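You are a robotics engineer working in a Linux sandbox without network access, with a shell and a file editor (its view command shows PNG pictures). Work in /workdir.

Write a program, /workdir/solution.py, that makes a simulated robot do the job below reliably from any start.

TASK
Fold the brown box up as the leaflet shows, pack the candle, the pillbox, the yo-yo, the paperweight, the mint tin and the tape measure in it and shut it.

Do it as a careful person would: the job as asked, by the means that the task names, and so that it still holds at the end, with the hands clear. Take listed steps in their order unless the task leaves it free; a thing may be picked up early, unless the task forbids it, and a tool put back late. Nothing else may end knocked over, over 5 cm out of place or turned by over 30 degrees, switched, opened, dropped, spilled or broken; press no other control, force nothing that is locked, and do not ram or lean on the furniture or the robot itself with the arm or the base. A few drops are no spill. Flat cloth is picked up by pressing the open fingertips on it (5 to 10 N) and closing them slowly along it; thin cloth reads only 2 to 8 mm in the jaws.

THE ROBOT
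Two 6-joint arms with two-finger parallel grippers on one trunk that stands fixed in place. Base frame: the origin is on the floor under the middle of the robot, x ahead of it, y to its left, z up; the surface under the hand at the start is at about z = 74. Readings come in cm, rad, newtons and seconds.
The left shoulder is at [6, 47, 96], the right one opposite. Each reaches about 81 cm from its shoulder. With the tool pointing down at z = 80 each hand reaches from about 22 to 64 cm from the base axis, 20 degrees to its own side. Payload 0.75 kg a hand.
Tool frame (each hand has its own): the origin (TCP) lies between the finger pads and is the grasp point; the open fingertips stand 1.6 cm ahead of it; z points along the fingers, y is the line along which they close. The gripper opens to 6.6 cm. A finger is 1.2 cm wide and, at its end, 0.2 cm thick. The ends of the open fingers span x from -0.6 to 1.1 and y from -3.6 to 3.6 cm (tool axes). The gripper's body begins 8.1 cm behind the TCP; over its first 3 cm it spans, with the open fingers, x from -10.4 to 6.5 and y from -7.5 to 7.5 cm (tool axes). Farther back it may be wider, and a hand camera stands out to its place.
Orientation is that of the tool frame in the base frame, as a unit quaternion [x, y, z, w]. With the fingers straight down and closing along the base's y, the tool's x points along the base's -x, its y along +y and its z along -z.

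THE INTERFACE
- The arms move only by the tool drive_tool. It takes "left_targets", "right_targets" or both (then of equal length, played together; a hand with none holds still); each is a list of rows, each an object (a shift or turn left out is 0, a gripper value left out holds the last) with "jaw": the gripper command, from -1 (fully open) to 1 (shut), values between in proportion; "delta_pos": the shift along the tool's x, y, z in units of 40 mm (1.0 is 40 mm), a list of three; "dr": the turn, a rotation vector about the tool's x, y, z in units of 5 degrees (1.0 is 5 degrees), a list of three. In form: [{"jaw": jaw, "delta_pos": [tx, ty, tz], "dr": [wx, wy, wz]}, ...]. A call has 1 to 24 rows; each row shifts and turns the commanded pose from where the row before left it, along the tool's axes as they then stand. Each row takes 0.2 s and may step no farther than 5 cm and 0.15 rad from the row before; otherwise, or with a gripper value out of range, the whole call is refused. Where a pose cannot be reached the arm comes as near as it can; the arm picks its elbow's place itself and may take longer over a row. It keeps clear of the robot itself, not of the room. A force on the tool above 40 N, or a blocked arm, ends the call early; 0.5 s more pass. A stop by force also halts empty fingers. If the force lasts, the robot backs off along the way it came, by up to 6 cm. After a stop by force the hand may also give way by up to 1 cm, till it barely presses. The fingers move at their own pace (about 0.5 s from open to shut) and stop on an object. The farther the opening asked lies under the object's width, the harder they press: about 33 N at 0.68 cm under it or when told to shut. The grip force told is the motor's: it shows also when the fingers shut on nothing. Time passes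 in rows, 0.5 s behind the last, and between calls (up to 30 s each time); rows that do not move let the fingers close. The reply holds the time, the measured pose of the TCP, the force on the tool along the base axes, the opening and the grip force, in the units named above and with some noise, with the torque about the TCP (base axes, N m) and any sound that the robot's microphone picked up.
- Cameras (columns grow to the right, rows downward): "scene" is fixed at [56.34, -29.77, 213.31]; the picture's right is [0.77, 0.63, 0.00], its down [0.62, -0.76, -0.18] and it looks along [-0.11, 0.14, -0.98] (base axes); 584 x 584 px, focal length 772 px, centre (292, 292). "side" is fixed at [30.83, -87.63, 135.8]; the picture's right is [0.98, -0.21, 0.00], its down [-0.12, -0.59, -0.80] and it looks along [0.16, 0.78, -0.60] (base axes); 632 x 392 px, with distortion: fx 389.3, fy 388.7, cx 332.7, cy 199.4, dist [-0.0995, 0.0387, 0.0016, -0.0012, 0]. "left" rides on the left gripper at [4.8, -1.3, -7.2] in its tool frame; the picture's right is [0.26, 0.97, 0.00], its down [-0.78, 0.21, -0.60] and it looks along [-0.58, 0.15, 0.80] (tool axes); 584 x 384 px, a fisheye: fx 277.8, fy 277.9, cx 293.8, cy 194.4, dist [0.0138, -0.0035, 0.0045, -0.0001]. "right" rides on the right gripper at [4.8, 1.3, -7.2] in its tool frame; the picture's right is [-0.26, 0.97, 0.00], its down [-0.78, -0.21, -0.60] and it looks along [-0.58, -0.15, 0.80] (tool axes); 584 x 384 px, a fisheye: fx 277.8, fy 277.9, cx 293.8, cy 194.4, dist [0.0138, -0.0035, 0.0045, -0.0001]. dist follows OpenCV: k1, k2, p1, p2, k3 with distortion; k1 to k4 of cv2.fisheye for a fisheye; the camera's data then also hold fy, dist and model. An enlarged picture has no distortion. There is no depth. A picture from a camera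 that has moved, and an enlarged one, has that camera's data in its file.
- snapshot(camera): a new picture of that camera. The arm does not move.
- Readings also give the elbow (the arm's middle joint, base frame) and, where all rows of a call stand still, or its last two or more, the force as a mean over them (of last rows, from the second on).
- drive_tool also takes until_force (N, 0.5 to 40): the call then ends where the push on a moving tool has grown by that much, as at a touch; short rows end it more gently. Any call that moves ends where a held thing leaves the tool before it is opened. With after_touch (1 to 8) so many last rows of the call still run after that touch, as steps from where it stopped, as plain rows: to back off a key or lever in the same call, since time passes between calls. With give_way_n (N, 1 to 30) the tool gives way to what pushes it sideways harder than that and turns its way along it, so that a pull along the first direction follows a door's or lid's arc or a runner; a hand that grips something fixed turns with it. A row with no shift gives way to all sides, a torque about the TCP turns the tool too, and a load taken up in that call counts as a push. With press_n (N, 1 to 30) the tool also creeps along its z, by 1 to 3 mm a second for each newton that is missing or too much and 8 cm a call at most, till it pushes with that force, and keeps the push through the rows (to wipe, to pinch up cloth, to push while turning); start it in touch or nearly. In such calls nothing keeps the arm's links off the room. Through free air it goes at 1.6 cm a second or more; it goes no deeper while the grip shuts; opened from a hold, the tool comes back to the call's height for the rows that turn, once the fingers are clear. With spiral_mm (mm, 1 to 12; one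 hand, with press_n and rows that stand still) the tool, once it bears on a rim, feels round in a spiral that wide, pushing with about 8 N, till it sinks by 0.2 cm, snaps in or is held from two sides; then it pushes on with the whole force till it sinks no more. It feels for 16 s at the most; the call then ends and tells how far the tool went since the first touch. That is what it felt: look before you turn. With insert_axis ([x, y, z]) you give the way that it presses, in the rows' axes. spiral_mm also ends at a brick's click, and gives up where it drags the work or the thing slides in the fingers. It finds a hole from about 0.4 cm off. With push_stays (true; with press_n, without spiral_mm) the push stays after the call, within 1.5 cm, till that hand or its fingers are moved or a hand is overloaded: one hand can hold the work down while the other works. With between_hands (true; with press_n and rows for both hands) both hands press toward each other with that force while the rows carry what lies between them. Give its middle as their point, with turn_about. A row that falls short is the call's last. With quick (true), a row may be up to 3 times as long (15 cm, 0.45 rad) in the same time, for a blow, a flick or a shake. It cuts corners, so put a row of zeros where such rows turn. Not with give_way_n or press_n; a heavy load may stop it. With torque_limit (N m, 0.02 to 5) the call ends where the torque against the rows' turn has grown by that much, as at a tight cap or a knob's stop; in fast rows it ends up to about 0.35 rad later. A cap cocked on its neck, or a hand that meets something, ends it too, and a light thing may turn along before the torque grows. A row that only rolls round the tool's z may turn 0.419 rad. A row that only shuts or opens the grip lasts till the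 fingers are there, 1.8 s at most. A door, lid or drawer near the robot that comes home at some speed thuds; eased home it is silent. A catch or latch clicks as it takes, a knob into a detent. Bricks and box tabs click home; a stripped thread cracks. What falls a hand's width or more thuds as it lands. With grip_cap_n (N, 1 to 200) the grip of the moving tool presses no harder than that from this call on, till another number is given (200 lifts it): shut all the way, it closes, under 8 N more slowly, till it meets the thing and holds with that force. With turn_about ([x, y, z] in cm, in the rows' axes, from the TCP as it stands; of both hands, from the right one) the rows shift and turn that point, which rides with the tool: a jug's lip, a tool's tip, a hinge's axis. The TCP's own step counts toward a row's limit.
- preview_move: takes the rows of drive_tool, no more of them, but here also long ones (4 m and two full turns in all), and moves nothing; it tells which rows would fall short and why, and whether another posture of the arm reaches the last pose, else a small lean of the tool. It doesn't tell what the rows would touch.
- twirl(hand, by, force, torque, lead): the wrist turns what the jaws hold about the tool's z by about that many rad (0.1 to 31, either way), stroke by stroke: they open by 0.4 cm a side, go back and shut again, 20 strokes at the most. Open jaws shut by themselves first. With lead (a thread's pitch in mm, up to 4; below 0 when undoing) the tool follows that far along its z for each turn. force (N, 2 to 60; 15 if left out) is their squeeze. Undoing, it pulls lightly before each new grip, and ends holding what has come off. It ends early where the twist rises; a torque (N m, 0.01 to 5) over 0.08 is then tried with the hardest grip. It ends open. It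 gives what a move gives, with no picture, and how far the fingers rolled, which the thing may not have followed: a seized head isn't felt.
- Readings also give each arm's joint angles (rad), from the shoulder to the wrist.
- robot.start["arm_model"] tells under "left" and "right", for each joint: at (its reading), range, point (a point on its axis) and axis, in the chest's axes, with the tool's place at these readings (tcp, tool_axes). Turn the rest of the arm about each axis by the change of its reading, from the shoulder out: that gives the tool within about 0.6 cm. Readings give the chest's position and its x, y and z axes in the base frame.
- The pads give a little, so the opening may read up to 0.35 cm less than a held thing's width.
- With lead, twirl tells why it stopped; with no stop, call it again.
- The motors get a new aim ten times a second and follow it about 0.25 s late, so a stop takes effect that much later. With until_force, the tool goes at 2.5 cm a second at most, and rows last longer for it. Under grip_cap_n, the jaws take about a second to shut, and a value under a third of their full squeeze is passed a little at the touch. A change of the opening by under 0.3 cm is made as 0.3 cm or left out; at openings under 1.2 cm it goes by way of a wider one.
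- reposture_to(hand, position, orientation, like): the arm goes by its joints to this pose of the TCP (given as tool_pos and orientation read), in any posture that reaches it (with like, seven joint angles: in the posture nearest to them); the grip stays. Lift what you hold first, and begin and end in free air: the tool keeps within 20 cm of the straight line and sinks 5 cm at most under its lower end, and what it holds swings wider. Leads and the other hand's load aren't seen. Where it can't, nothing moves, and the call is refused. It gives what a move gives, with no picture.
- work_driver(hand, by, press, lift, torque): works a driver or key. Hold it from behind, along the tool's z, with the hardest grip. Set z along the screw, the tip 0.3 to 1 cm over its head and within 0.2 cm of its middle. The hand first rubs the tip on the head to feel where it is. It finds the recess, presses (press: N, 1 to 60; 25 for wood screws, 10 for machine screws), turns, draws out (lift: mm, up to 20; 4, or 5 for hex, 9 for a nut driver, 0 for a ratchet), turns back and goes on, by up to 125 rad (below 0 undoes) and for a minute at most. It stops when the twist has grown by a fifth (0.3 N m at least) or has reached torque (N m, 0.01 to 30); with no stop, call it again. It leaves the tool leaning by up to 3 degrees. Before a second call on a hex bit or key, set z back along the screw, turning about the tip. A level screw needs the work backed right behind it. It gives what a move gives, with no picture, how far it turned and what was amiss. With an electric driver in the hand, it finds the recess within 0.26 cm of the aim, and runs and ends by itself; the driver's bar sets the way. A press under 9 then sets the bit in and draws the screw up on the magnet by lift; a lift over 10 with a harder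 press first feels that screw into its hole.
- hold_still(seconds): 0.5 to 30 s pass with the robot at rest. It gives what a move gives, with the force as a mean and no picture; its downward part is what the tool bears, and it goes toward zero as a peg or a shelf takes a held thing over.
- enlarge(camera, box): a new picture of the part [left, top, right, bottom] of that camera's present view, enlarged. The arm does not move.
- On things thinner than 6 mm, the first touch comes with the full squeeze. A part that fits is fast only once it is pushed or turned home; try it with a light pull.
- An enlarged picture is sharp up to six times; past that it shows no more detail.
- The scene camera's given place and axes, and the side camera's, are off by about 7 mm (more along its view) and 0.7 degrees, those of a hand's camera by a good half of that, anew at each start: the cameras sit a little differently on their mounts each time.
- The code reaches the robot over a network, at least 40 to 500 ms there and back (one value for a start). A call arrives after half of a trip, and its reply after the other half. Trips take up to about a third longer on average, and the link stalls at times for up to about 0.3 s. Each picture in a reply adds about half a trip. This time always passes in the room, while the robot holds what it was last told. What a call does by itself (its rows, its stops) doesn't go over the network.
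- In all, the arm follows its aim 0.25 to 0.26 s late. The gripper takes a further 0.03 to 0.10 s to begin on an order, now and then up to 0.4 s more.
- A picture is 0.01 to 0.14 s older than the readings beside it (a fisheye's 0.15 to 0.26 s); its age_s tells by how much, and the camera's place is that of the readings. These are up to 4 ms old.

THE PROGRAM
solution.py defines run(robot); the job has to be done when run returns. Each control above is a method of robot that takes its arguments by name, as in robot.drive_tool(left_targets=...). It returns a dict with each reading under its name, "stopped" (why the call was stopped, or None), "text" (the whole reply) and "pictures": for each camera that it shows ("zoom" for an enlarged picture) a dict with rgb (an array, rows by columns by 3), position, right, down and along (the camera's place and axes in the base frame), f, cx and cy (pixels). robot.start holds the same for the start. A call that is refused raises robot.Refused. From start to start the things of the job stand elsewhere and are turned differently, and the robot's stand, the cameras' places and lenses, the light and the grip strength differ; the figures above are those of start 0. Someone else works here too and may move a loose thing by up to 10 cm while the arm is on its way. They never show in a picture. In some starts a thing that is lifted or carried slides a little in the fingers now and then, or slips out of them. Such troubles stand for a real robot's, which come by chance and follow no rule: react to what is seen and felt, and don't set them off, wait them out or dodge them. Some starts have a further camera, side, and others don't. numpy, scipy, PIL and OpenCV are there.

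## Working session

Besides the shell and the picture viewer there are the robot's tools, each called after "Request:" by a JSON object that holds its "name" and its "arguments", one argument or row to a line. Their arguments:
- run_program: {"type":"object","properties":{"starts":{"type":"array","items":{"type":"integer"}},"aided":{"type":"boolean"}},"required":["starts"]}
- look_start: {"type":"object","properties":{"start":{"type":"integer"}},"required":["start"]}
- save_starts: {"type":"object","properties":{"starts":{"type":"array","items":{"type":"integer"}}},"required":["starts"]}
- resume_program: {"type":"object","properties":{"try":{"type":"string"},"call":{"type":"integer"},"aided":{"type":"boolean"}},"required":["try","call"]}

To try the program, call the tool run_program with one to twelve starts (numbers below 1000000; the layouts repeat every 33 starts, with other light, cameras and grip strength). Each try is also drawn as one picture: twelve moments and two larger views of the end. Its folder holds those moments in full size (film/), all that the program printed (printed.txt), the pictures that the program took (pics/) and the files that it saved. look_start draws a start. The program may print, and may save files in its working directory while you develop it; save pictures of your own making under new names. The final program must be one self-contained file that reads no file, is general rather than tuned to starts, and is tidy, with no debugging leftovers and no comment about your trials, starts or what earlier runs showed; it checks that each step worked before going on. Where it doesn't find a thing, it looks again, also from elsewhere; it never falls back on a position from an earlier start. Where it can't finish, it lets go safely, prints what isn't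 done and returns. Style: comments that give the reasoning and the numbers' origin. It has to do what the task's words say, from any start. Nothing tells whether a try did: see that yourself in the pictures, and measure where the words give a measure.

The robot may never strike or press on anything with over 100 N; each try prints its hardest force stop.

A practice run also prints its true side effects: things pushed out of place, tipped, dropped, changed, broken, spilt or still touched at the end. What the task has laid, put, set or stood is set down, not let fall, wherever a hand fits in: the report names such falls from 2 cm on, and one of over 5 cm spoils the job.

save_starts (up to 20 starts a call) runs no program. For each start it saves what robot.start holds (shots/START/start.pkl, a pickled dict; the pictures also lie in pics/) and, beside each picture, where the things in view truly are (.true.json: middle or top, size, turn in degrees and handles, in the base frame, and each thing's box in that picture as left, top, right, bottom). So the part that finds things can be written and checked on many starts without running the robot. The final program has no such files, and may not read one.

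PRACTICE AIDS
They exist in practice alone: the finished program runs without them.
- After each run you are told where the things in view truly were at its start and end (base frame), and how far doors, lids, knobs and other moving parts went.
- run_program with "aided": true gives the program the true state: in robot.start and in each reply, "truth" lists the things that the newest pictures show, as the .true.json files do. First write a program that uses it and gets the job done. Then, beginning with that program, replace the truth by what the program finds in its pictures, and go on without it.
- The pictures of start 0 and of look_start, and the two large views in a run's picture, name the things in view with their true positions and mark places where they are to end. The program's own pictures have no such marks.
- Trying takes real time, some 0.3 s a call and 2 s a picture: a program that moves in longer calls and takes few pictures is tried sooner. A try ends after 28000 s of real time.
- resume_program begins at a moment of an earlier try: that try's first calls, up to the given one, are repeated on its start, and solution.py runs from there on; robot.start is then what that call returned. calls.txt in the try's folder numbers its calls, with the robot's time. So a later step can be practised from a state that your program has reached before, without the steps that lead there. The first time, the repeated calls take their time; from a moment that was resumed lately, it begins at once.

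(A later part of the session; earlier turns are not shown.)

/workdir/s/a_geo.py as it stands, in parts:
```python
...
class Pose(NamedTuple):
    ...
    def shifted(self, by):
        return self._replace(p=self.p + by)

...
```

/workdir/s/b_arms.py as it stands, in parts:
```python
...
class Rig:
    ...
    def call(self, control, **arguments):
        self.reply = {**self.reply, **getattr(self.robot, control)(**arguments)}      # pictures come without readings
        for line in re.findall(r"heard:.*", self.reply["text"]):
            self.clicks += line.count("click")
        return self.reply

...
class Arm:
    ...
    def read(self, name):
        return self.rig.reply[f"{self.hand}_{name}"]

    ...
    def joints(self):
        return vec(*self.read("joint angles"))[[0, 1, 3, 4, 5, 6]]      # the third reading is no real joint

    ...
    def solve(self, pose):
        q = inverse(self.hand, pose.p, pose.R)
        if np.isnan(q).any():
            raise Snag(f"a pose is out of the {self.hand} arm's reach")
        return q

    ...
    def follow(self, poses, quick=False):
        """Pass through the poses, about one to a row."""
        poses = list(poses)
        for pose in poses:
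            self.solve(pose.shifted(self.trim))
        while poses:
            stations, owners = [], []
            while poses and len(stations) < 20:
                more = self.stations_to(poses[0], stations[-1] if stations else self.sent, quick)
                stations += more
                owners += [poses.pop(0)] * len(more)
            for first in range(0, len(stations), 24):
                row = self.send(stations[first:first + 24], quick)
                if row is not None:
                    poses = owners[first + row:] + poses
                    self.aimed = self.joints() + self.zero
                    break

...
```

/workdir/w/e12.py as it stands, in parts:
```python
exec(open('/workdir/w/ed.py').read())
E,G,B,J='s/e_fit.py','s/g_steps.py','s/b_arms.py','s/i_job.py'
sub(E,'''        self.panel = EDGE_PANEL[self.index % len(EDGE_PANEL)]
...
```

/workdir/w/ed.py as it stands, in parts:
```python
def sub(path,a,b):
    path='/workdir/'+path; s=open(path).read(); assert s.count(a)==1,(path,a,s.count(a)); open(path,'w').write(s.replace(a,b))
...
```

```bash
cd /workdir && for d in runs/1[012]*_start*; do n=$(grep -c "held thing left" $d/out.txt 2>/dev/null); [ "${n:-0}" -gt 9 ] && echo $d $n; done; cat w/dev.py | head -120
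```

```text
runs/102_start133 11
runs/102_start143 10
runs/104_start152 12
runs/104_start155 10
runs/111_start170 12
runs/111_start173 11
runs/119_start186 15
runs/126_start207 337
runs/126_start215 10


# =============================================================== DEV
import pickle, builtins, traceback, time, os
np.set_printoptions(precision=2, suppress=True, linewidth=200)
_log = open('out.txt', 'w')
def print(*a): builtins.print(*a, file=_log, flush=True)
def tname(h): return 'brown box ' + h.replace('far', 'left').replace('near', 'right').replace('wing', 'lid wing').replace('tuck', 'lid flap')
def short(h): return {'front wall': 'F', 'wall top': 'T', 'inner wall': 'I', 'back wall': 'B', 'lid': 'L', 'tuck': 'K'}.get(h) or ''.join(w[0] for w in h.split())
_call = Rig.call
def call(self, control, **k):
    r = _call(self, control, **k); self.n = getattr(self, 'n', 0) + 1
    if 'truth' in r:
        self.newest = {x['name'] for x in r['truth']}; self.truth = {**getattr(self, 'truth', {}), **{x['name']: x for x in r['truth']}}
    if control == 'drive_tool' and r.get('stopped'): print('   STOP', self.n, r['stopped'][11:70]); builtins.print('STOP', r['stopped'], file=_trace)
    if 'out of reach' in r['text']: print('   ', self.n, [l[:200] for l in r['text'].split('\n') if 'out of reach' in l])
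    for l in re.findall(r'heard:.*', r['text']): print('   ', self.n, l[:80])
    return r
Rig.call = call
_trace = open('trace.txt', 'w'); JOB = []
def extra(arm, b, goal):
    T = getattr(arm.rig, 'truth', None); st = getattr(JOB[0], 'step', None)
    if not T or 'brown box' not in T: return []
    h = st.hinges[-1] if st and st.hinges else 'lid'
    return ['r', (np.degrees(rotation_vector(arm.pose().R @ goal.R.T)) @ b.R).round(1), 'box', b.local(vec(*T['brown box']['centre']))[:2].round(1), T['brown box'].get('tilt'), T.get(tname(h), {}).get('now')]
_send = Arm.send
def send(self, rows, quick):
    goal = self.goal
    try: return _send(self, rows, quick)
    finally:
        b = JOB[0].box; builtins.print(self.rig.n, f'{self.rig.reply["time_s"]:.0f}', self.hand[0], len(rows), 'Q' * quick, b.local(goal.tips), 'e', (self.pose().tips - goal.tips) @ b.R, 'F', vec(*self.read('ft_force')).round(), f'p{np.linalg.norm(self.push):.0f} w{self.opening:.1f}/{self.read("width")} f{self.read("finger_force")}',
            *extra(self, b, goal), 'way', self.way.round().astype(int), 't', self.trim.round(1), file=_trace, flush=True)
Arm.send = send
_pic = Rig.picture
def picture(self, camera, room, part=None):
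    c = _pic(self, camera, room, part); c.raw = dict(next(iter(self.reply['pictures'].values()))); c.name = camera; return c
Rig.picture = picture
def keep(c): return dict(raw=c.raw, p=c.p, R=c.R, bodies=c.bodies, name=c.name)
def plain(b): return (b.origin, b.yaw, dict(b.angles))
ARM = ('zero', 'mount', 'way', 'trim', 'aimed', 'push', 'opening', 'cap', 'cap_sent', 'in_step')
class Dev(Job):
    def __init__(self, robot):
        JOB.append(self); self.k = 0; self.tb = None; self.data = None
        if not RESUME:
            super().__init__(robot); self.whole.raw = robot.start['pictures']['scene']; self.whole.name = 'scene'; self.rig.n = 0
            self.rig.truth = {x['name']: x for x in robot.start.get('truth', [])}; return
        s = pickle.load(open('/workdir/runs/' + RESUME, 'rb')); robot.start['pictures'] = {'scene': s['whole']['raw']}
        super().__init__(robot); cam = lambda d: Camera(d['raw'], d['bodies']).placed(d['p'], d['R'])
        self.whole = cam(s['whole']); self.whole.raw = s['whole']['raw']; self.whole.name = 'scene'
        self.box, self.blank = Box(*s['box']), Box(*s['blank']); self.tb = s['tb']; self.saved = s['overviews']
        self.overviews = [cam(d) for d in s['overviews']]; self.map_room()
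        names = [k.name for k in self.steps]; self.steps = self.steps[[k[:7] if s['step'][:7] == 'packing' or FROM else k for k in names].index(FROM[:7] or (s['step'][:7] if s['step'][:7] == 'packing' else s['step'])):]
        self.rig.n, self.rig.truth, self.rig.clicks = s['n'], s['truth'], s['clicks']
        for h, a in self.arms.items():
            a.__dict__.update(s[h][0]); a.sent, a.goal = Pose(*s[h][1]), Pose(*s[h][2])
    def mark(self, step):
        s = dict(whole=keep(self.whole), box=plain(self.box), blank=plain(self.blank), tb=self.tb, step=step.name, n=self.rig.n, truth=self.rig.truth, clicks=self.rig.clicks,
                 overviews=self.saved if RESUME else [keep(c) for c in self.overviews])
        for h, a in self.arms.items(): s[h] = ({k: getattr(a, k) for k in ARM}, tuple(a.sent), tuple(a.goal))
        pickle.dump(s, open(f'state_{self.rig.n}.pkl', 'wb'))
    def true_box(self):
        T = self.rig.truth; t = T['brown box']; b = Box((*t['centre'][:2], TABLE), t['yaw'] % 360 - 180, {h: T.get(tname(h), {}).get('now', 0) for h in HINGES})
        if tname('lid') in T:
            p = b.local(vec(*T[tname('lid')]['pivot'])); a = np.degrees(np.arctan2(p[2] - .15, -8.65 - p[1])); b.angles['back wall'] = a if a > 4 else 0
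        return b
    def store(self, kind, c, **more):
        self.k += 1
        pickle.dump(dict(kind=kind, cam=keep(c), box=plain(self.box), truth=self.rig.truth, newest=getattr(self.rig, 'newest', None), n=self.rig.n, tb=self.tb, **more), open(f'd{self.k:03d}_{kind}.pkl', 'wb'))
    def scene(self, points=None):
        self.last = super().scene(points); return self.last
    def hand_view(self, arm):
        r = super().hand_view(arm); self.slant = r[0]; return r
    def look(self, hinges=(), earlier=None):
        before = plain(self.box)
        try: super().look(hinges, earlier)
        finally: self.store('look', self.last, before=before, hinges=hinges, slant=keep(self.slant))
        A = self.box.angles; t = self.true_box() if self.rig.truth else None
        fr = lambda h: t and tname('lid' if h == 'back wall' else h) in self.rig.newest
        off = lambda h: fr(h) and abs(t.angles[h] - A[h]) > 3
        print(f'  look {self.rig.n} t{self.rig.reply["time_s"]:.0f}', self.box.origin[:2].round(1), round(self.box.yaw), *(['err', np.r_[self.box.origin[:2] - t.origin[:2], self.box.yaw - t.yaw].round(1)] if t and VERBOSE else []),
              ' '.join(f'{short(h)}{A[h]:.0f}' + (f'/{t.angles[h]:.0f}' if fr(h) else '') for h in HINGES if h in hinges or abs(A[h] - before[2][h]) > 3 or off(h)))
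    def box_has_moved(self):
        b = self.box; m = super().box_has_moved()
        if m: print('   glance', self.rig.n, (self.box.origin - b.origin)[:2], self.box.yaw - b.yaw); self.store('glance', self.last)
        return m
    def find_things(self):
        self.mark(self.step); F = super().find_things(); self.store('things', self.last); T = self.rig.truth
        print('  things', ' '.join(f'{k.name[:4]}' + ('?' if k.name not in F else (str(self.box.local(F[k.name].foot)[:2].round(1)) if self.box.holds(F[k.name].foot) or VERBOSE > 1 else '') + (f' e{e:.1f}' if (e := np.linalg.norm(F[k.name].foot[:2] - T[k.name]['centre'][:2]) if k.name in T else 0) > .6 else '')) for k in KINDS))
        return F
    def note(self, text):
        if text == 'none': return
        if text[:4] == 'lift': return print(text[4:])
        if not self.rig.truth: return
        c = self.rig.picture('scene', None, self.whole.frame_round(self.box.point(vec(0, 3, 5) + np.array([[-12, -10, 0], [12, 10, 0], [-12, 10, 0], [12, -10, 0]])))); t = self.true_box()
        print('    ', text, ' '.join(f'{short(h)}{t.angles[h]:.0f}' for h in HINGES if tname(h) in self.rig.newest or h == 'back wall'), self.box.local(t.origin)[:2].round(1), 'tilt', self.rig.truth['brown box'].get('tilt'),
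              'err', (self.right.pose().p - self.right.goal.p).round(1), self.box.local(self.left.pose().tips).round(1))
    def calibrate(self, arm):
        super().calibrate(arm); print('cal', arm.hand, len(self.sightings), np.degrees(arm.zero), arm.mount[:3], 't', self.rig.reply['time_s'])
    def survey(self):
        super().survey(); r = self.room
        print('survey', len(self.overviews), 'board', round((r.off_board < 0).sum() * .16), r.grid.xy[r.off_board < 0].mean(0).round(), 'hidden', len(r.hidden), r.hidden.mean(0)[:2].round() if len(r.hidden) else '', 't', self.rig.reply['time_s'])
        if UNTIL == 'survey': self.mark(self.steps[0]); raise SystemExit
    def prepare(self):
        if not RESUME: super().prepare()
        self.begun = True
    def way(self, need):
        w = super().way(need); e = place_of(self.room, self.box).ease(need.hand, need.ways[w])[0]
        if e < .4 or w != next(iter(need.ways)): print('   way', need.hand[0], w, round(e, 1))
        return w
    def work_through(self, step, later):
        self.mark(step); print('STEP', self.rig.n, step.name)
        if UNTIL and step.name.startswith(UNTIL): raise SystemExit
        self.snags = 0; self.step = step
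        if RESUME and FROM[:8] == 'packing+' and isinstance(step, Pack): step.set_in = {k.name for k in KINDS[:int(FROM[8:] or 6)]}
        super().work_through(step, later)
    def attempt(self, work, hinges=()):
        def w():
            try: work()
            except Snag:
                self.snags = getattr(self, 'snags', 0) + 1
```

```bash
cd /workdir && cp -r s w/s_bak23a && grep -n "while " s/*.py && cat w/ed.py && cat > /tmp/e.py <<'EOF'
exec(open('/workdir/w/ed.py').read())
sub('s/b_arms.py', '''        poses = list(poses)
        for pose in poses:
            self.solve(pose.shifted(self.trim))
''', '''        poses, broken_off = list(poses), None
        for pose in poses:
            self.solve(pose.shifted(self.trim))
''')
sub('s/b_arms.py', '''                    poses = owners[first + row:] + poses
                    self.aimed = self.joints() + self.zero
''', '''                    # A pose gets only one more try: a flap that barely touches the pads can stop every call.
                    poses = [pose for pose in owners[first + row:] if pose is not broken_off] + poses
                    broken_off, self.aimed = owners[first + row], self.joints() + self.zero
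''')
EOF
python3 /tmp/e.py; sed -n 108,132p s/b_arms.py
```

```text
s/a_geo.py:10:while something holds the card beside its crease. And a crease springs back to about 0.55 of the angle it
s/b_arms.py:118:        while poses:
s/b_arms.py:120:            while poses and len(stations) < 20:
s/e_fit.py:138:    # flat card while its side wall was bent over.
s/g_steps.py:412:        """The fingertip has to get under the strip's edge while the other finger stays over the board's things."""
s/g_steps.py:606:    """Swing back wall and lid upright by a wing while the left hand pins the floor; they rest at 30 degrees."""
s/g_steps.py:632:    """The right hand pushes the lid over while the left pins the box. Then the right backs the box, and the left
s/h_pack.py:118:        while kinds:
s/i_job.py:115:        """Check, past the arms, whether somebody has moved the box while they were on their way."""
s/i_job.py:300:            while self.steps:
def sub(path,a,b):
    path='/workdir/'+path; s=open(path).read(); assert s.count(a)==1,(path,a,s.count(a)); open(path,'w').write(s.replace(a,b))
def cut(path,a,b,new):
    path='/workdir/'+path; s=open(path).read(); assert s.count(a)==1,(a,s.count(a)); i=s.index(a); j=s.index(b,i) if b else len(s); open(path,'w').write(s[:i]+new+s[j:])
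        shift, twist = aim.p - last.p, rotation_vector(last.R.T @ aim.R)
        count = int(max(np.linalg.norm(shift) / 4.8, np.linalg.norm(twist) / 0.148) / (3 if quick else 1)) + 1
        return [Pose(last.p + shift * k, last.R @ spin(twist * k), self.opening)
                for k in np.arange(1, count + 1) / count]

    def follow(self, poses, quick=False):
        """Pass through the poses, about one to a row."""
        poses, broken_off = list(poses), None
        for pose in poses:
            self.solve(pose.shifted(self.trim))
        while poses:
            stations, owners = [], []
            while poses and len(stations) < 20:
                more = self.stations_to(poses[0], stations[-1] if stations else self.sent, quick)
                stations += more
                owners += [poses.pop(0)] * len(more)
            for first in range(0, len(stations), 24):
                row = self.send(stations[first:first + 24], quick)
                if row is not None:
                    # A pose gets only one more try: a flap that barely touches the pads can stop every call.
                    poses = [pose for pose in owners[first + row:] if pose is not broken_off] + poses
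                    broken_off, self.aimed = owners[first + row], self.joints() + self.zero
                    break

    def send(self, stations, quick):
```

```bash
cd /workdir && sed -n 260,807p s/g_steps.py
```

```text
    SWING = blend([(-54, 6, 6.6, 1), (-38, 6, 6.6, 1), (-20, 5, 6.3, 1), (0, 4, 5.3, 0.75), (18, 4, 3.9, 0.33),
                   (33, 4, 2.5, 0), (40, 4, 1.0, 0)], 24)

    def __init__(self, end, place):
        self.name, self.hinges = f"turning the {end} {place} ear in", (f"{end} side", f"{end} {place} ear")
        self.along, self.inward = (Y if place == "front" else -Y), -ENDS[end] * X
        self.tip = self.along * 5.8 - self.inward * (HALF_WIDTH - 2.2) + UP * CARD
        self.ways = {(first, lean, sign): [self.pose(row, lean, sign) for row in self.SWING[first::4]]
                     for lean in (24, 20) for first in (0, 4) for sign in (1, -1)}

    def pose(self, row, lean, sign, width=None):
        heading, roll, planned, share = row
        tip, width = self.tip + UP * 0.5 * sin(lean * share), width or planned
        pose = straddle(tip, self.along * cos(heading) + self.inward * sin(heading), roll, width, sign, width)
        return pose.pitched(-lean * share * sign * self.inward[0] * self.along[1], tip)

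    def done(self, job):
        return job.box.angles[self.hinges[1]] >= 55

    def will_do(self, job):
        return job.box.angles[self.hinges[1]] >= 42

    def needs(self, box):
        """Where room is short the first rows are left out, unless the ear is seen to stand outward."""
        outward = box.angles[self.hinges[1]] < -12
        return [Need("right", {way: poses for way, poses in self.ways.items() if not (outward and way[0])})]

    def run(self, job):
        arm, (first, *way) = job.right, job.way(*self.needs(job.box))
        start, aside = self.pose(self.SWING[first], *way), 0.3 * self.along - 1.1 * self.inward
        job.hover(arm, start.shifted(aside))
        arm.line(job.world(start.shifted(aside + 0.6 * UP)))
        arm.line(job.world(start.shifted(0.5 * UP)), step=0.6)
        arm.settle(0.15, 2)
        arm.push = -5 * UP
        arm.line(job.world(start))
        arm.bear(21)
        arm.cap = 8
        for last in range(first + 4, len(self.SWING), 4):
            arm.ease_off()
            arm.follow(job.world(self.pose(row, *way)) for row in self.SWING[last - 3:last + 1])
            if arm.read("width") > self.SWING[last, 2] + 0.5:
                break
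        arm.follow(job.world(self.pose(self.SWING[last - k], *way, min(WIDE, self.SWING[last, 2] + k)))
                   for k in range(1, 5))
        arm.cap = 200


FRONT_HINGE = PANELS["front wall"].hinge


class RaiseFront(Step):
    """The left finger gets under the bent-up inner wall and swings the whole strip up; the right pins the floor.

    It pushes 7.8 cm from the hinge, since a shorter lever bends the wall's top crease instead."""
    name, hinges = "raising the front wall", ("front wall",)

    def __init__(self):
        self.pin = Pin("right", vec(4, -2, CARD), (20,), 4)
        self.need = Need("left", {(roll, pitch): [self.pose(*k, pitch) for k in [(11.4, 2.5, -40), (10, 0.5, -40)]
                                                  + self.stroke(roll)[4::2] + self.retreat(roll)]
                                  for pitch in (0, -8, 8) for roll in (-12, -26, -40)})

    @staticmethod
    def stroke(roll):
        """Fingertip from the hinge (y, z) and the hand's roll, which ends as given."""
        return [(8.2, 0.5, -40), (7.9, 1.6, -40)] + [(7.8 * cos(k), 7.8 * sin(k), end) for k, end
                                                     in np.linspace((22, -40), (106, roll), 7)]

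    @staticmethod
    def retreat(roll):
        return [(3, 7.8, min(roll, -25)), (6, 7.5, min(roll, -25)), (8, 12, -20)]

    @staticmethod
    def pose(y, z, roll, pitch):
        tip = FRONT_HINGE + vec(0, y, z)
        return straddle_outer(tip, Y, roll, 5.5, 1, 5.5).pitched(pitch, tip)

    def done(self, job):
        wall = job.box.angles["front wall"]
        return wall >= 24 and wall + bend_of(job.box) / 2 >= 40     # pictures confuse the wall's rise with the bend

    def needs(self, box):
        return [self.pin.need, self.need]

    def run(self, job):
        arm, (roll, pitch) = job.left, job.way(self.need)
        end = max(job.box.front_profile()[0][2, 0], 7.5) + 0.7

        def through(*rows, step):
            arm.line(*(job.world(self.pose(*row, pitch)) for row in rows), step=step)

        self.pin.press(job, glance=True)
        job.hover(arm, self.pose(end + 1.5, 2.5, -40, pitch), glance=False)
        through((end + 1.5, 2.5, -40), (end, 0.5, -40), step=2.5)
        arm.settle()
        through(*self.stroke(roll), step=0.7)
        through(*self.retreat(roll), step=2.5)


class RollFront(Step):
    """The left hand tips the inner wall over and squeezes the roll shut, then presses its tabs into the slots.

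    The right holds a side wall upright: its ear then stops the front wall at 90 degrees, as the roll needs."""
    name, hinges = "rolling the inner wall into its slots", ("front wall",)
    tries = 8
    # Inner fingertip from the hinge (y, z) and opening.
    OVER = [(3.5, 6.7, 4), (1.5, 7.3, 4), (-0.5, 7.4, 4)]
    DOWN = [(-2, 7.1, 4.3), (-3.1, 6.1, 4.8), (-3.5, 4.8, 5.2), (-3.5, 3.4, 5.2)]
    IN = [(-3.1, 2.4, 4.4), (-2.9, 2.2, 3.4)]
    # The tabs scrape over the floor, so the squeeze has to act low, yet with the fingertips off the floor.
    LOW = [(-2.5, 1.8, 2.8), (-2.4, 1.1, 2.8), (-2.4, 0.6, 2.8)]
    SQUEEZE = [(-2.4 + 0.2 * k, 0.6, 2.7 - 0.3 * k) for k in range(1, 9)]
    THICK = ROLL_TOP + CARD

    def __init__(self):
        self.holding = Need("right", {0: [self.hold(90), self.hold(90).shifted(5 * UP)]})
        keys = [(7, 6.3, 4), self.OVER[-1], self.DOWN[-1], self.LOW[-1], self.SQUEEZE[-1]]
        self.need = Need("left", {pitch: [self.pose(*k, pitch) for k in keys] for pitch in (0, -6, 6, -12, 12)})
        self.gathering = Need("left", {pitch: poses + [self.gatherer(k, -36, WIDE, pitch) for k in (15, 95)]
                                       for pitch, poses in self.need.ways.items()})
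        self.pressing = Need("left", {(k, sign): [hand_at(vec(0, HALF_DEPTH - 0.5, RIM), tipped(-k), sign * X, 5)]
                                      for k in (0, 10) for sign in (-1, 1)})
        self.presses = 0

    @staticmethod
    def hold(angle):
        return hand_at(PANELS["near side"].hinge - 5 * Y + 1.8 * vec(-cos(angle), 0, sin(angle)), -UP, X)

    def pose(self, y, z, opening, pitch, x=-2.0):
        tip = FRONT_HINGE + vec(x, y, z + 0.5 * abs(sin(pitch)))
        return straddle(tip, Y, 0, max(opening, self.THICK), 1, opening).pitched(pitch, tip)

    @staticmethod
    def gatherer(wall, roll, opening, pitch):
        """The outer fingertip reaches 1 cm under the front wall's top corner, with the wall at this angle."""
        wall, pad = max(wall, 15), max(wall, 90 + roll)
        tip = FRONT_HINGE + (WALL + 0.1) * vec(0, cos(wall), sin(wall)) - vec(2, cos(pad) - 0.3, sin(pad) - 0.1)
        return straddle_outer(tip, Y, roll, opening, 1, opening).pitched(pitch, tip)

    @staticmethod
    def hangs_over(box):
        """Whether the strip has sprung back from an earlier try."""
        return bend_of(box) >= 65

    def done(self, job):
        return job.box.has(ROLLED) and job.rig.clicks >= 2

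    def will_do(self, job):
        return job.box.has(ROLLED)

    def due(self, box):
        """The fingertip has to get under the strip's edge while the other finger stays over the board's things."""
        return self if self.hangs_over(box) or box.front_profile()[0][2, 1] > THING_TOP + 1.6 else RaiseFront()

    def needs(self, box):
        if box.has(ROLLED):
            return [self.need]
        return [self.holding, self.gathering if self.hangs_over(box) else self.need]

    def run(self, job):
        arm, pitch, x = job.left, job.way(self.needs(job.box)[-1]), -2.0
        if job.box.has(ROLLED):
            # A tab that stayed out is worked on from right above it.
            self.presses += 1
            x = 4.0 * (-1) ** self.presses
            job.hover(arm, self.pose(*self.LOW[0], pitch, x))
            arm.line(job.world(self.pose(*self.LOW[0], pitch, x)))
        else:
            job.rig.clicks = 0
            self.roll(job, pitch)
        if self.squeeze(job, pitch, x) and job.rig.clicks < 2:
            self.seat(job, x * (self.presses > 0))

    def through(self, job, rows, pitch, push, x=-2.0):
        job.left.push = job.box.R @ vec(*push)
        job.left.line(*(job.world(self.pose(*row, pitch, x)) for row in rows), step=0.6)

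    def roll(self, job, pitch):
        holder, arm = job.right, job.left
        side = self.hold(job.box.angles["near side"]).opened(3.5)
        job.hover(holder, side)
        holder.line(job.world(side))
        holder.settle(0.15, 2)
        holder.grip(0)
        holder.line(job.world(self.hold(90)), step=1)
        holder.settle(0.15, 2)
        holder.push = -4 * UP
        holder.stay()
        if self.hangs_over(job.box):
            self.gather(job, pitch)
        else:
            # Setting the side upright lets its ear press the strip down by up to 2 cm, so the fingertip goes in low.
            y, z = job.box.front_profile()[0][2]
            under = max(z - 2.5, THING_TOP + 0.1)
            start = self.pose(y + 1.8, under, 4, pitch)
            job.hover(arm, start, rise=4, glance=False)
            arm.line(job.world(start))
            arm.settle(0.2, 2)
            self.through(job, [(y - 0.8, under, 4)] + self.OVER, pitch, (0, -1.5, 0))
            self.fold_down(job, self.DOWN[:2], pitch, (0, -1, -3))
            self.fold_down(job, self.DOWN[2:], pitch)
        # The jaws may start late. They get a move of their own, since a fingertip that goes low with them
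        # still open passes the inner wall's edge, which then sticks on the pad.
        self.fold_down(job, self.IN, pitch)
        self.fold_down(job, self.LOW[:1], pitch)
        holder.unload()
        holder.grip(4)

    def gather(self, job, pitch):
        """Swing up a strip that hangs over the box with the outer finger, and roll the inner one onto it."""
        start = min(job.box.angles["front wall"], 60) - 12
        poses = [self.gatherer(k, -36, WIDE, pitch) for k in np.linspace(start, 95, 8)]
        job.hover(job.left, poses[0].shifted(1.5 * Y), glance=False)
        job.left.line(job.world(poses[0].shifted(1.5 * Y)))
        job.left.settle(0.2, 2)
        job.left.push = job.box.R @ vec(0, -3, 0)
        job.left.line(*map(job.world, poses), step=0.6)
        job.left.line(*(job.world(self.gatherer(95, roll, opening, pitch))
                        for roll, opening in ((-36, 4.4), (-20, 3.8), (0, 3.6))), step=0.6)

    def fold_down(self, job, rows, pitch, push=(0, 0, -3)):
        self.through(job, rows, pitch, push)
        if job.left.pose().p[2] > job.left.goal.p[2] + 1.1:
            self.leave(job, pitch)
            raise Snag("the inner wall does not go down")

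    def squeeze(self, job, pitch, x):
        """Returns whether the roll closed."""
        arm = job.left
        self.through(job, self.LOW, pitch, (0, 0, -3), x)
        for force in (8, 14):
            if arm.pose().p[2] > arm.goal.p[2] + 0.4:
                self.through(job, self.LOW[-1:], pitch, (0, 0, -force), x)
        self.through(job, self.SQUEEZE, pitch, (0, 0, 0), x)
        upright, closed = arm.goal, False
        for _ in range(5):
            # Rocking the hand lifts the inner wall off the floor a little, which frees the tabs.
            arm.line(upright.turned(turn(job.box.R @ X, -12), upright.tips), upright, step=0.8)
            closed = 2 * CARD < arm.grip(0) < self.THICK + 0.03
            if closed:
                # The squeeze has drawn the box to the hand.
                drawn = job.box.local(arm.pose().tips)[1] - (HALF_DEPTH - ROLL_TOP / 2)
                job.box = job.box.folded(ROLLED).moved(job.box.point(drawn * Y), job.box.yaw)
                break
        self.leave(job, pitch, x)
        return closed

    def leave(self, job, pitch, x=-2.0):
        """Open wide enough for the whole strip, which would wedge between the pads if it sprang back."""
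        if not job.right.is_up():       # the holding hand goes first; the opened hands would meet
            job.right.unload()
            job.right.grip(4)
            job.right.line(*(job.right.goal.shifted(job.box.R @ k) for k in (vec(0, -1, 5), vec(0, -6, 9))))
        height = max(job.box.local(job.left.pose().tips)[2], 1.0)
        job.left.push = np.zeros(3)
        job.left.line(*(eased(job.left.hand, job.world(self.pose(y, z, opening, pitch, x)), spare=-0.25)
                        for y, z, opening in ((-2.6, height, 4), (-5, height + 0.5, WIDE), (-4, 9, WIDE))), step=1.2)

    def seat(self, job, x):
        """Press on the roll with the fingertips' broad side across it."""
        arm, on_top = job.left, self.pressing.ways[job.way(self.pressing)][0].shifted(x * X)
        on_top = on_top.shifted(-0.28 * on_top.R[:, 0])     # the middle of a fingertip lies off the tool's axis
        job.hover(arm, on_top, rise=3, glance=False)
        arm.line(job.world(on_top.shifted(1.2 * UP)))
        arm.settle(0.12, 2)
        arm.line(job.world(on_top), step=0.5)
        for force in (18, 24, 30):
            arm.bear(force)
            if job.rig.clicks >= 2:
                break


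class BackEars(Step):
    """Squeeze the back ears flat against the sides so that they rest square; half-way in they jam the back wall."""
    name, hinges = "squaring the back ears", ("far back ear", "near back ear")

    def __init__(self):
        self.pin = Pin("left", vec(0, 3, CARD), (-15, -22, -5), 3)
        self.need = Need("right", {0: [self.pose(end, 2.6, y, 4.5) for end in ENDS for y in (-12, -6.4)]})

    @staticmethod
    def pose(end, inside, y, width):
        """The inner fingertip stands `inside` the side wall's crease."""
        return hand_at(vec(ENDS[end] * (HALF_WIDTH - inside + width / 2), y, 1.8), tipped(20), X, width)

    @staticmethod
    def open_ends(box, wanted):
        return [end for end in ENDS if box.angles[f"{end} back ear"] < wanted]

    def done(self, job):
        return not self.open_ends(job.box, 82)

    def will_do(self, job):
        return not self.open_ends(job.box, 72)

    def needs(self, box):
        return [self.pin.need, self.need]

    def run(self, job):
        arm, squeeze = job.right, blend([(2.6, -7, 4.5), (0.2, -6.4, 0.4)], 6)
        self.pin.press(job, glance=True)
        for end in self.open_ends(job.box, 82):
            job.hover(arm, self.pose(end, 2.6, -12, 4.5), glance=False)
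            arm.line(job.world(self.pose(end, 2.6, -12, 4.5)))
            arm.settle(0.15, 2)
            arm.line(job.world(self.pose(end, *squeeze[0])), step=1)
            arm.cap = 15
            arm.follow(job.world(self.pose(end, *row)) for row in squeeze[1:])
            arm.grip(0, cap=15)
            arm.follow([job.world(self.pose(end, *row)) for row in squeeze[::-1]]
                       + arm.straight(job.world(self.pose(end, 2.6, -10.5, 4.5)), step=0.6,
                                      start=job.world(self.pose(end, *squeeze[0]))))
            arm.cap = 200


BACK_HINGE = PANELS["back wall"].hinge


def on_lid(back, lid, along, out=0.0):
    """The point `along` from the lid's hinge and `out` from its outer face, at these angles of back wall and lid."""
    way, outward = vec(0, -cos(back + lid), sin(back + lid)), vec(0, -sin(back + lid), -cos(back + lid))
    return BACK_HINGE + BACK_WALL * vec(0, -cos(back), sin(back)) + along * way + (out + CARD / 2) * outward


def on_wing(end, back, lid=0.0, bent=0.0):
    """The hand on a lid wing that is `bent` inward. It pitches less than the lid, as the wing slides in the pads."""
    root, grip, ahead = (on_lid(back, lid, along, out) + PANELS[f"{end} wing"].hinge * X
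                         for along, out in ((9, -CARD / 2), (9, -1.7), (10, -CARD / 2)))
    return hand_at(grip, tipped(25 - 0.65 * (back + lid)), X).turned(turn(ahead - root, ENDS[end] * bent), root)


def take_wing(job, grip, cap):
    arm, before = job.right, grip.shifted(-4 * grip.R[:, 2]).opened(3)
    job.hover(arm, before, rise=3, glance=False)
    arm.line(job.world(before), job.world(grip))
    arm.settle(0.15, 2)
    arm.grip(0, cap)


def leave_wing(arm):
    arm.grip(3)
    arm.line(arm.goal.shifted(-7 * arm.goal.R[:, 2]))


class RaiseBack(Step):
    """Swing back wall and lid upright by a wing while the left hand pins the floor; they rest at 30 degrees."""
    name, hinges = "raising the back wall", ("back wall",)

    def __init__(self):
        self.pin = Pin("left", vec(0, 3, CARD), (-15, -22, -5), 3)
        self.need = Need("right", {end: [on_wing(end, k) for k in (0, 45, 93)] + [on_wing(end, 42, bent=15)]
                                   for end in ENDS})

    def done(self, job):
        return job.box.angles["back wall"] >= 22

    def needs(self, box):
        return [self.pin.need, self.need]

    def run(self, job):
        end, start = job.way(self.need), job.box.angles["back wall"]
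        self.pin.press(job, glance=True)
        take_wing(job, on_wing(end, start), 10)
        swing = [on_wing(end, k) for k in np.r_[np.linspace(start, 93, 22), np.linspace(93, 42, 12)]]
        # The pads have set the wing square; bent inward before it is let go, it rests as far in as before.
        job.right.follow(map(job.world, swing + [on_wing(end, 42, bent=k) for k in (5, 10, 15)]))
        leave_wing(job.right)
        job.box = job.box.folded({"back wall": 29})


class Shut(Step):
    """The right hand pushes the lid over while the left pins the box. Then the right backs the box, and the left
    takes the lid's front corner between its fingertips and steers the tuck in.

    The tuck has to be steered because it is left sprung: its push on the front wall is all that holds the lid."""
    name, hinges = "shutting the lid", ("back wall",)
    tries = 7
    # Back wall, lid, where the front fingertip pushes, the hand's tilt and opening. In the last row the rear
    # fingertip has come to lie against the back wall.
    SWING = np.array([(25, 0, 15, 55, 1), (60, 4, 13.5, 55, 1), (88, 10, 11, 50, 2), (89, 35, 7, 45, 4.5),
                      (89, 55, 5, 42, 5.9), (89, 66, 5, 38.5, 5.95)])
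    BACK, TUCK = 89, 110        # the tuck's edge clears the front wall by 1 cm at this angle

    def __init__(self):
        # The slanting fingertips stand on their lower corners, 0.4 cm farther out: on the middle of the roll's top.
        self.pin = Pin("left", vec(0, HALF_DEPTH - ROLL_TOP / 2 - 0.4, RIM + 0.35), (-45,), 3)
        self.pushing = Need("right", {sign: [self.behind(self.SWING[0], sign)]
                                      + [self.pusher(*row, sign) for row in self.SWING[1:]] for sign in (1, -1)})
        self.steering = Need("left", {way: [self.presser(66, -5, 6, way, 2), self.presser(72, -5, 6, way),
                                            self.nest(72, 45, way), self.nest(81, self.TUCK, way),
                                            self.presser(92, -12, 5, way)]
                                      for way in ((1, 0), (-1, 0), (1, -4), (-1, -4))})
        self.jammed = False

    @staticmethod
    def pusher(back, lid, along, tilt, opening, sign, off=0.0):
        return straddle(on_lid(back, lid, along, off), -Y, -tilt, opening, sign, opening)

    def behind(self, row, sign):
        return self.pusher(*row, sign, 1.5).shifted(-6 * Y)

    def presser(self, lid, roll, opening, way, off=0.0):
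        """A way is the hand's sign and its place along the lid's front edge."""
        return straddle(on_lid(self.BACK, lid, LID - 2, off) + way[1] * X, Y, roll, opening, way[0], opening)

    def nest(self, lid, tuck, way):
        """One fingertip on the lid and the other on the tuck, 2.3 cm from its crease."""
        u, n = 2.3 * vec(cos(tuck), -sin(tuck)) + CARD / 2 * vec(sin(tuck), cos(tuck) - 1)
        _, y, z = on_lid(self.BACK, lid, LID + u, n) - on_lid(self.BACK, lid, LID - 2)
        return self.presser(lid, np.degrees(np.arctan2(z, y)), np.hypot(y, z), way)

    @staticmethod
    def slope(box):
        return box.angles["back wall"] + box.angles["lid"]

    def done(self, job):
        return self.slope(job.box) >= 176.5

    def will_do(self, job):
        return self.slope(job.box) >= 171

    def wing_bend(self, box):
        """Poses that bend a wing in again if a jam has pushed it out."""
        end = min(ENDS, key=lambda end: box.angles[f"{end} wing"])
        pushed_out = self.jammed and box.angles[f"{end} wing"] < 86
        return [on_wing(end, box.angles["back wall"], box.angles["lid"], k) for k in (0, 6, 12, 18)] * pushed_out

    def needs(self, box):
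        bend = self.wing_bend(box)
        return [self.pin.need, Need("right", {0: bend})] if bend else [self.pin.need, self.pushing, self.steering]

    def run(self, job):
        bend, self.jammed = self.wing_bend(job.box), False
        if bend:
            self.pin.press(job, glance=True)
            take_wing(job, bend[0], 20)
            job.right.follow(map(job.world, bend))
            leave_wing(job.right)
            return
        if self.slope(job.box) > 162:       # the tuck is in, but not right down
            way = job.way(self.steering)
            job.hover(job.left, self.presser(81, -12, 5.5, way), rise=3)
            self.press_home(job, way)
        else:
            self.swing_over(job, job.right, job.way(self.pushing))
        job.box = job.box.folded(SHUT)
        job.rig.call("hold_still", seconds=20)      # a lid that is not held springs open in this time

    def swing_over(self, job, arm, sign):
        back, lid = job.box.angles["back wall"], job.box.angles["lid"]
        if lid > 15:
            # A creased lid would bend before the back wall rose and jam its wings on the ears, so the
            # fingertips push at the corner first, and then spread over back wall and lid.
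            keys = [(back, lid, 0.6, 55, 1.2), (self.BACK, lid, 0.6, 55, 1.2), (self.BACK, 35, 5, 60, 6),
                    self.SWING[-1]]
        else:
            start = [np.interp(back + lid, self.SWING[:, :2].sum(1), column) for column in self.SWING.T[2:]]
            keys = [(back, lid, *start)] + [(b, max(k, lid), *rest) for b, k, *rest in self.SWING
                                            if b + k > back + lid]
        swing = [job.world(self.pusher(*row, sign)) for a, b in zip(keys, keys[1:])
                 for row in blend([a, b], int(abs(np.subtract(b, a)) @ (0.2, 0.2, 0, 0, 1)) + 2)[1:]]
        self.pin.press(job, glance=True)
        job.hover(arm, self.behind(keys[0], sign), rise=4, glance=False)
        behind = job.world(self.behind(keys[0], sign))
        arm.line(behind, job.world(self.pusher(*keys[0], sign, 1)))
        try:
            self.jammed = True
            arm.follow(swing)
            if (arm.goal.p - arm.pose().p) @ arm.goal.R[:, 2] > 0.8:       # friction alone leaves half of that
                raise Snag("the lid has jammed")
            arm.settle(0.1, 2)
            self.jammed = False
            self.steer(job, job.left, job.way(self.steering))
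        except Snag:
            # Let go of, the lid would spring against the hand and shove the box, so it is eased open again.
            job.left.back_off()
            reached = np.argmin([np.linalg.norm(pose.p - arm.pose().p) for pose in swing])
            arm.follow(swing[reached::-1])
            arm.line(behind)
            job.box = job.box.folded(SPRUNG)
            raise
        arm.line(arm.goal.shifted(-4 * arm.goal.R[:, 2]))

    def steer(self, job, arm, way):
        arm.unload()
        arm.line(arm.goal.shifted(job.box.R @ vec(0, 7, 5)))
        # The right hand holds the lid close to its hinge, where 1 cm makes 11 degrees. So the left comes in high,
        # and goes down along the lid's arc.
        arc = [job.world(self.presser(lid, -5, 6, way, 2)) for lid in (51, 58, 66)]
        high = [eased(arm.hand, pose) for pose in (arc[0].shifted(9 * job.box.R @ Y), *arc[:2])]
        arm.travel(high[0], 10)
        arm.line(high[1])
        arm.line(high[2], arc[2], step=1)
        arm.settle(0.15, 2)
        arm.line(job.world(self.presser(72, -5, 6, way)), step=0.6)
        start = np.clip(job.box.angles["tuck"] - 12, 30, 70)
        arm.line(job.world(self.nest(72, start, way)), step=0.6)
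        arm.follow(job.world(self.nest(72, tuck, way)) for tuck in np.linspace(start, self.TUCK, 12))
        arm.settle(0.1, 2)
        # The outer finger comes to lie on the front wall at about 82 degrees; the lid goes on down as it lets go.
        arm.follow(job.world(self.nest(lid, self.TUCK, way)) for lid in (*range(73, 84), 83))
        arm.line(job.world(self.presser(86, -12, 3, way)), job.world(self.presser(86, -12, 5.5, way)), step=0.6)
        self.press_home(job, way)

    def press_home(self, job, way):
        """The lid is pressed a little past level, since it springs back by 2 degrees."""
        job.left.line(job.world(self.presser(93.5, -12, 5.5, way)), step=0.4)
        job.rig.call("hold_still", seconds=10)      # the creases settle in this time
        job.left.line(job.world(self.presser(91, -12, 5.5, way, 3)), step=0.6)


class Carry:
    """Take the box to another place: by a side wall that stands, or by pressing on the floor and sliding it."""

    def __init__(self, room, box):
        ways = {}
        for end, s in ENDS.items():
            angle = box.angles[f"{end} side"]
            grip = PANELS[f"{end} side"].hinge + 2.5 * vec(s * cos(angle), 0, sin(angle))
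            ways.update({("grip", end, k): [hand_at(grip, -UP, k * X, 3)] for k in (-1, 1) if angle > 62})
        self.turns = bool(ways)     # a pressed blank drags on the table too much for the fingertips to turn it
        spots = () if ways else (0,) if max(box.angles[f"{end} side"] for end in ENDS) > 20 else (-5, -11, 2)
        ways.update({("press", y, k): [hand_at(vec(0, y, CARD), -UP, turn(UP, k) @ Y, 2.4)]
                     for y in spots for k in (0, 90, -90)})
        here = {way: place_of(room, box).ease("right", poses)[0] for way, poses in ways.items()}
        self.need = Need("right", {way: ways[way] for way in ways if here[way] >= min(max(here.values()), 0)})

    def run(self, job, place):
        arm, ways = job.right, self.need.ways
        both = Places(job.room, np.array([job.box.origin, place.origin]), vec(job.box.yaw, place.yaw))
        way = max(ways, key=lambda k: min(both.ease("right", ways[k]).min(), 0.5))
        pose = ways[way][0]
        job.hover(arm, pose)
        arm.line(job.world(pose), step=1.5)
        goal = place.world(pose.opened(None))
        if self.turns:
            arm.grip(0)
            # The pads set the wall's angle. It is left leaning out a little, or a lid wing could land on its rim.
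            root, outward = PANELS[f"{way[1]} side"].hinge, turn(Y, 4 * ENDS[way[1]])
            goal = place.world(pose.opened(None).shifted(X * (root - pose.tips)).turned(outward, root))
        else:
            arm.bear(19)
        job.box = place
        arm.line(goal, step=1)
        arm.settle(0.2)
        arm.unload()
        arm.grip(pose.opening)
```

Request:
{"name": "look_start", "arguments": {
  "start": 3
}}

```text
time_s: 0.0
left_tool_pos: [28.51, 4.63, 105.67]
left_orientation: [0.003, 1.0, 0.008, -0.003]
left_ft_force: [0.8, 0.5, 0.2]
left_moment: [0.0, -0.02, 0.0]
left_width: 6.6
left_finger_force: 0.0
left_joint angles: [1.082, 0.466, 0.0, 0.918, -0.002, 1.773, 1.077]
left_elbow: [14.8, 30.39, 120.1]
right_tool_pos: [37.28, -28.63, 98.61]
right_orientation: [-0.001, 1.0, -0.003, -0.006]
right_ft_force: [-0.9, -0.1, -0.4]
right_moment: [0.03, -0.03, 0.01]
right_width: 6.6
right_finger_force: 0.1
right_joint angles: [0.531, 0.049, 0.0, 1.761, 0.002, 1.346, 0.525]
right_elbow: [12.38, -43.31, 125.71]
chest position: [-0.0, -0.01, 96.0]
chest axes: [[1.0, -0.0002, 0.0], [0.0002, 1.0, 0.0], [0.0, 0.0, 1.0]]
pictures: runs/127_start3/pics/000_scene.png, runs/127_start3/pics/000_right.png, runs/127_start3/pics/000_left.png, runs/127_start3/pics/000_side.png
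```

```bash
cd /workdir && cat s/f_room.py; ls runs | grep -E "_start(3|36|69|168|201)$"
```

```text
# ------------------------------------------------------------------------------------------ the table's map

CARD_WARMTH = 0.46      # how much warmer card is than the grey table, under any light
BOARD_TOP, THING_TOP, BASKET_TOP = 0.9, 3.6, 7.6       # heights over the table


def neutral_of(view, seen):
    """Warmth and lightness of the table, the commonest bright and colourless surface in a view."""
    warm, light = warmth(view)[seen], lightness(view)[seen]
    plain = (abs(warm) < 0.25) & (light > np.percentile(light, 35))
    counts, edges = np.histogram(warm[plain], 25, (-0.25, 0.25))
    common = plain & (abs(warm - edges[counts.argmax()] - 0.01) < 0.03)
    return np.median(warm[common]), np.median(light[common])


def find_box(camera, box, turns):
    """Slide the box's silhouette over the card-coloured parts of the table, turned by each of `turns`."""
    grid = Grid((0, -90), (90, 45), 0.5)
    view, seen = grid.view(camera, TABLE), ~camera.misses(grid.points(TABLE))
    neutral, table_light = neutral_of(view, seen)
    card = np.clip((warmth(view) - neutral) / CARD_WARMTH * 2 - 1, -1, 1)
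    card[~seen | ((card < 0) & (lightness(view) < table_light - 0.7))] = 0      # the robot hides what lies there
    patch = Grid(box.origin[:2] - 40, box.origin[:2] + 40.1, grid.cell)
    shape = box.cast(camera.p, unit(patch.points(TABLE) - camera.p))[1] >= 0
    rim = morph(shape, cv2.MORPH_DILATE, 4) & ~shape
    # The rim weighs as much as the shape, so a stretch of wooden floor scores nothing.
    template = (shape / shape.sum() - rim / rim.sum()).astype(np.float32)
    best = (-np.inf,)
    for angle in turns:
        turned = cv2.warpAffine(template, cv2.getRotationMatrix2D((80, 80), -float(angle), 1), (161, 161))
        score = cv2.filter2D(card.astype(np.float32), -1, turned, borderType=cv2.BORDER_CONSTANT)
        cell = np.unravel_index(score.argmax(), score.shape)
        best = max(best, (score[cell], *grid.xy[cell], angle))
    score, x, y, angle = best
    return box.moved((x, y, TABLE), (box.yaw + angle + 180) % 360 - 180), score


def parts_of(mask):
    """The connected parts of a mask, largest first."""
    count, labels, stats, _ = cv2.connectedComponentsWithStats(mask.astype(np.uint8))
    return [labels == k for k in sorted(range(1, count), key=lambda k: -stats[k, cv2.CC_STAT_AREA])]


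def filled(shape, corners):
    return cv2.fillPoly(np.zeros(shape, np.uint8), [np.round(corners).astype(np.int32)], 1) > 0


def points_of(mask):
    return cv2.findNonZero(mask.astype(np.uint8))


class Room:
    """Where the table ends and how high the things on it stand."""
    LEVELS = vec(0, 1.6, 4.2, 6.2, 8.3, 11, 15, 20)

    def __init__(self, cameras, blank):
        """The pictures differ in where the arms stand; the brightest of them shows each spot."""
        self.caution = 0.0      # room that is asked on top, after a move was refused
        grid = self.grid = Grid((5, -85), (90, 65), 0.4)
        views = np.array([grid.view(camera, TABLE) for camera in cameras])
        behind = np.array([camera.misses(grid.points(TABLE)) for camera in cameras])
        brightest = (np.array([blur(lightness(view), 2) for view in views]) - 9 * behind).argmax(0)
        view, seen = np.take_along_axis(views, brightest[None, ..., None], 0)[0], ~behind.all(0)
        self.in_view = -grid.distance_to(cameras[0].shows(cameras[0].project(grid.points(TABLE))))
        self.neutral, self.light = neutral_of(view, seen)
        warm, light = blur(warmth(view), 1) - self.neutral, lightness(view) - self.light
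        on_blank = morph(panel_under(blank.local(grid.points(TABLE))[..., :2]) >= 0, cv2.MORPH_DILATE, 5)

        # The board is dark blue throughout, unlike the shaded folds of a light blue cloth.
        blue = [part for part in parts_of(morph(seen & (warm < -0.25), cv2.MORPH_CLOSE, 1))
                if np.percentile(light[part], 90) < -0.12]
        board = filled(seen.shape, cv2.boxPoints(cv2.minAreaRect(points_of(blue[0])))) if blue else seen & False
        self.off_board = grid.distance_to(board)
        open_ground = morph(seen, cv2.MORPH_ERODE, 2) & ~on_blank & (self.off_board > 1.5)

        # The table's near edge is the line that best parts its grey from the wooden floor and the robot's stand.
        near = open_ground & (abs(grid.xy[..., 1]) < 45) & (grid.xy[..., 0] < 55)
        votes, lines = np.where((abs(warm) < 0.12) & (light > -0.45), 1, -1)[near], []
        for heading in range(-70, 71, 2):
            inward = vec(cos(heading), sin(heading))
            below, marks = np.histogram(grid.xy[near] @ inward, np.arange(0, 40, grid.cell), weights=votes)
            lines.append((np.cumsum(below).min() + votes[grid.xy[near] @ inward < 0].sum(),
                          marks[np.cumsum(below).argmin() + 1], *inward))
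        self.edge = vec(*min(lines)[1:])
        in_reach = (abs(grid.xy - (48, -5)) < (22, 55)).all(-1) & (self.in_view > 0) & (self.support(grid.xy) > 2)
        self.hidden = grid.points(TABLE)[in_reach & ~seen][::12]

        # Leaflet and baskets are cream-coloured, a little warmer than the table even where that is shaded.
        standing = open_ground & (abs(warm) > 0.055) & (self.support(grid.xy) > 2)
        self.height = np.select([self.off_board < -1.8, board], [THING_TOP, BOARD_TOP], 0.0)
        brown = morph(warm > 0.2, cv2.MORPH_OPEN, 2)
        for part in parts_of(morph(morph(standing, cv2.MORPH_OPEN, 1), cv2.MORPH_CLOSE, 2)):
            if part.sum() * grid.cell ** 2 > 25:
                part = filled(part.shape, cv2.convexHull(points_of(part)))
                if len(parts_of(part & brown)) > 4:
                    # The leaflet, known by its many drawings, leans back: it rises by 1.3 cm a cm at most.
                    self.height[part] = (1 + 1.3 * grid.cell * np.cumsum(part, axis=1))[part]
                else:
                    self.height[morph(part, cv2.MORPH_DILATE, 3)] = BASKET_TOP
        self.clear = np.array([grid.distance_to(self.height > max(level - 0.6, 0)) for level in self.LEVELS])

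    def support(self, points):
        """How far inside the table's edge the points lie."""
        return points[..., :2] @ self.edge[1:] - self.edge[0]

    def clearance(self, points):
        """Level distance from each point to the nearest thing that stands as high."""
        level = np.clip(np.searchsorted(self.LEVELS, points[..., 2] - TABLE, "right") - 1, 0, None)
        cells = np.clip(np.round(self.grid.cells(points)), 0, vec(*self.height.shape[::-1]) - 1).astype(int)
        return self.clear[level, cells[..., 1], cells[..., 0]]

    def ease(self, hand, p, R):
        return np.minimum(ease(hand, p, R), self.clearance(outline_of(p, R)).min(-1) - 0.8) - self.caution


class Need(NamedTuple):
    """What a step asks of one arm: any one of the ways, each a few key poses in the box frame."""
    hand: str
    ways: dict

    def room_at(self, places):
        return np.max([places.ease(self.hand, poses) for poses in self.ways.values()], 0)


class InView(NamedTuple):
    """What a step asks of the scene camera: to see most of these points of the box frame."""
    points: np.ndarray

    def room_at(self, places):
        """A lack counts for little, since a good view is not worth a cramped arm."""
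        inside = places.room.grid.look_up(places.room.in_view, places.points(self.points))
        return np.maximum(np.median(inside, 1) - 1.5, -0.4)


class Places:
    """Many places for the box, judged all at once."""

    def __init__(self, room, origins, yaws):
        self.room, self.origins, self.yaws = room, origins, yaws
        self.R = turn(UP, yaws)

    def points(self, local):
        return self.origins[:, None] + local @ np.swapaxes(self.R, 1, 2)

    def only(self, chosen):
        return Places(self.room, self.origins[chosen], self.yaws[chosen])

    def footing(self, box):
        """Room round the box; its floor and side walls have to lie on the table."""
        clear = self.room.clearance(self.points(box.local(box.edges()[::4]))).min(1) - 0.6
        reach = HALF_WIDTH + (4.2 if box.angles["near side"] < 50 else 0)
        feet = [(-reach, 0, 0)] + [(-9, y, 0) for y in (-8, 8)] + [(-7, -26, 0)]
        return np.minimum(clear, self.room.support(self.points(np.array(feet))).min(1))

    def ease(self, hand, poses):
        p = self.points(np.array([pose.p for pose in poses]))
        R = self.R[:, None] @ np.array([pose.R for pose in poses])
        return np.fmin(self.room.ease(hand, p, R).min(1), wrist_ease(inverse(hand, p, R)))

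    def suit(self, needs):
        return np.min([np.full(len(self.yaws), 9.0)] + [need.room_at(self) for need in needs], 0)


def place_of(room, box):
    return Places(room, box.origin[None], vec(box.yaw))


def best_way(room, box, need):
    """The first way that has room enough, or else the roomiest."""
    here = place_of(room, box)
    return max(need.ways, key=lambda way: min(here.ease(need.hand, need.ways[way])[0], 0.5))


def better_place(room, box, needs, later, carry):
    """Where to move the box for `needs`, with an eye on `later`; None if it is as well off where it is."""
    here = place_of(room, box)
    now = min(here.suit(needs)[0], here.footing(box)[0] + 1)
    if now >= 0:
        return None
    yaws = np.arange(-60, 36, 4.0) if carry.turns else box.yaw
    x, y, yaw = (k.ravel() for k in np.meshgrid(np.arange(26, 50.0), np.arange(-38, -4.0), yaws))
    places = Places(room, np.c_[x, y, np.full_like(x, TABLE)], yaw)
    least = min(here.footing(box)[0], 0.3) - 0.3
    for share in (1, 0.75, 0.5, 0.25):      # the way there has to be as free as the place itself
        on_the_way = Places(room, box.origin + (places.origins - box.origin) * share,
                            box.yaw + (places.yaws - box.yaw) * share)
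        places = places.only(on_the_way.footing(box) >= least)
        if not len(places.yaws):
            return None
    suit = np.minimum(places.suit(needs + [carry.need]), places.footing(box) + 1)
    trip = np.linalg.norm(places.origins - box.origin, axis=1) + abs(places.yaws - box.yaw) / 4
    best = np.argmax(np.minimum(suit, 1.5) + 0.3 * np.clip(places.suit(later), -4, 1) - 0.02 * trip)
    return box.moved(places.origins[best], places.yaws[best]) if suit[best] > now + 0.3 else None
100_start36
103_start3
110_start36
127_start3
```

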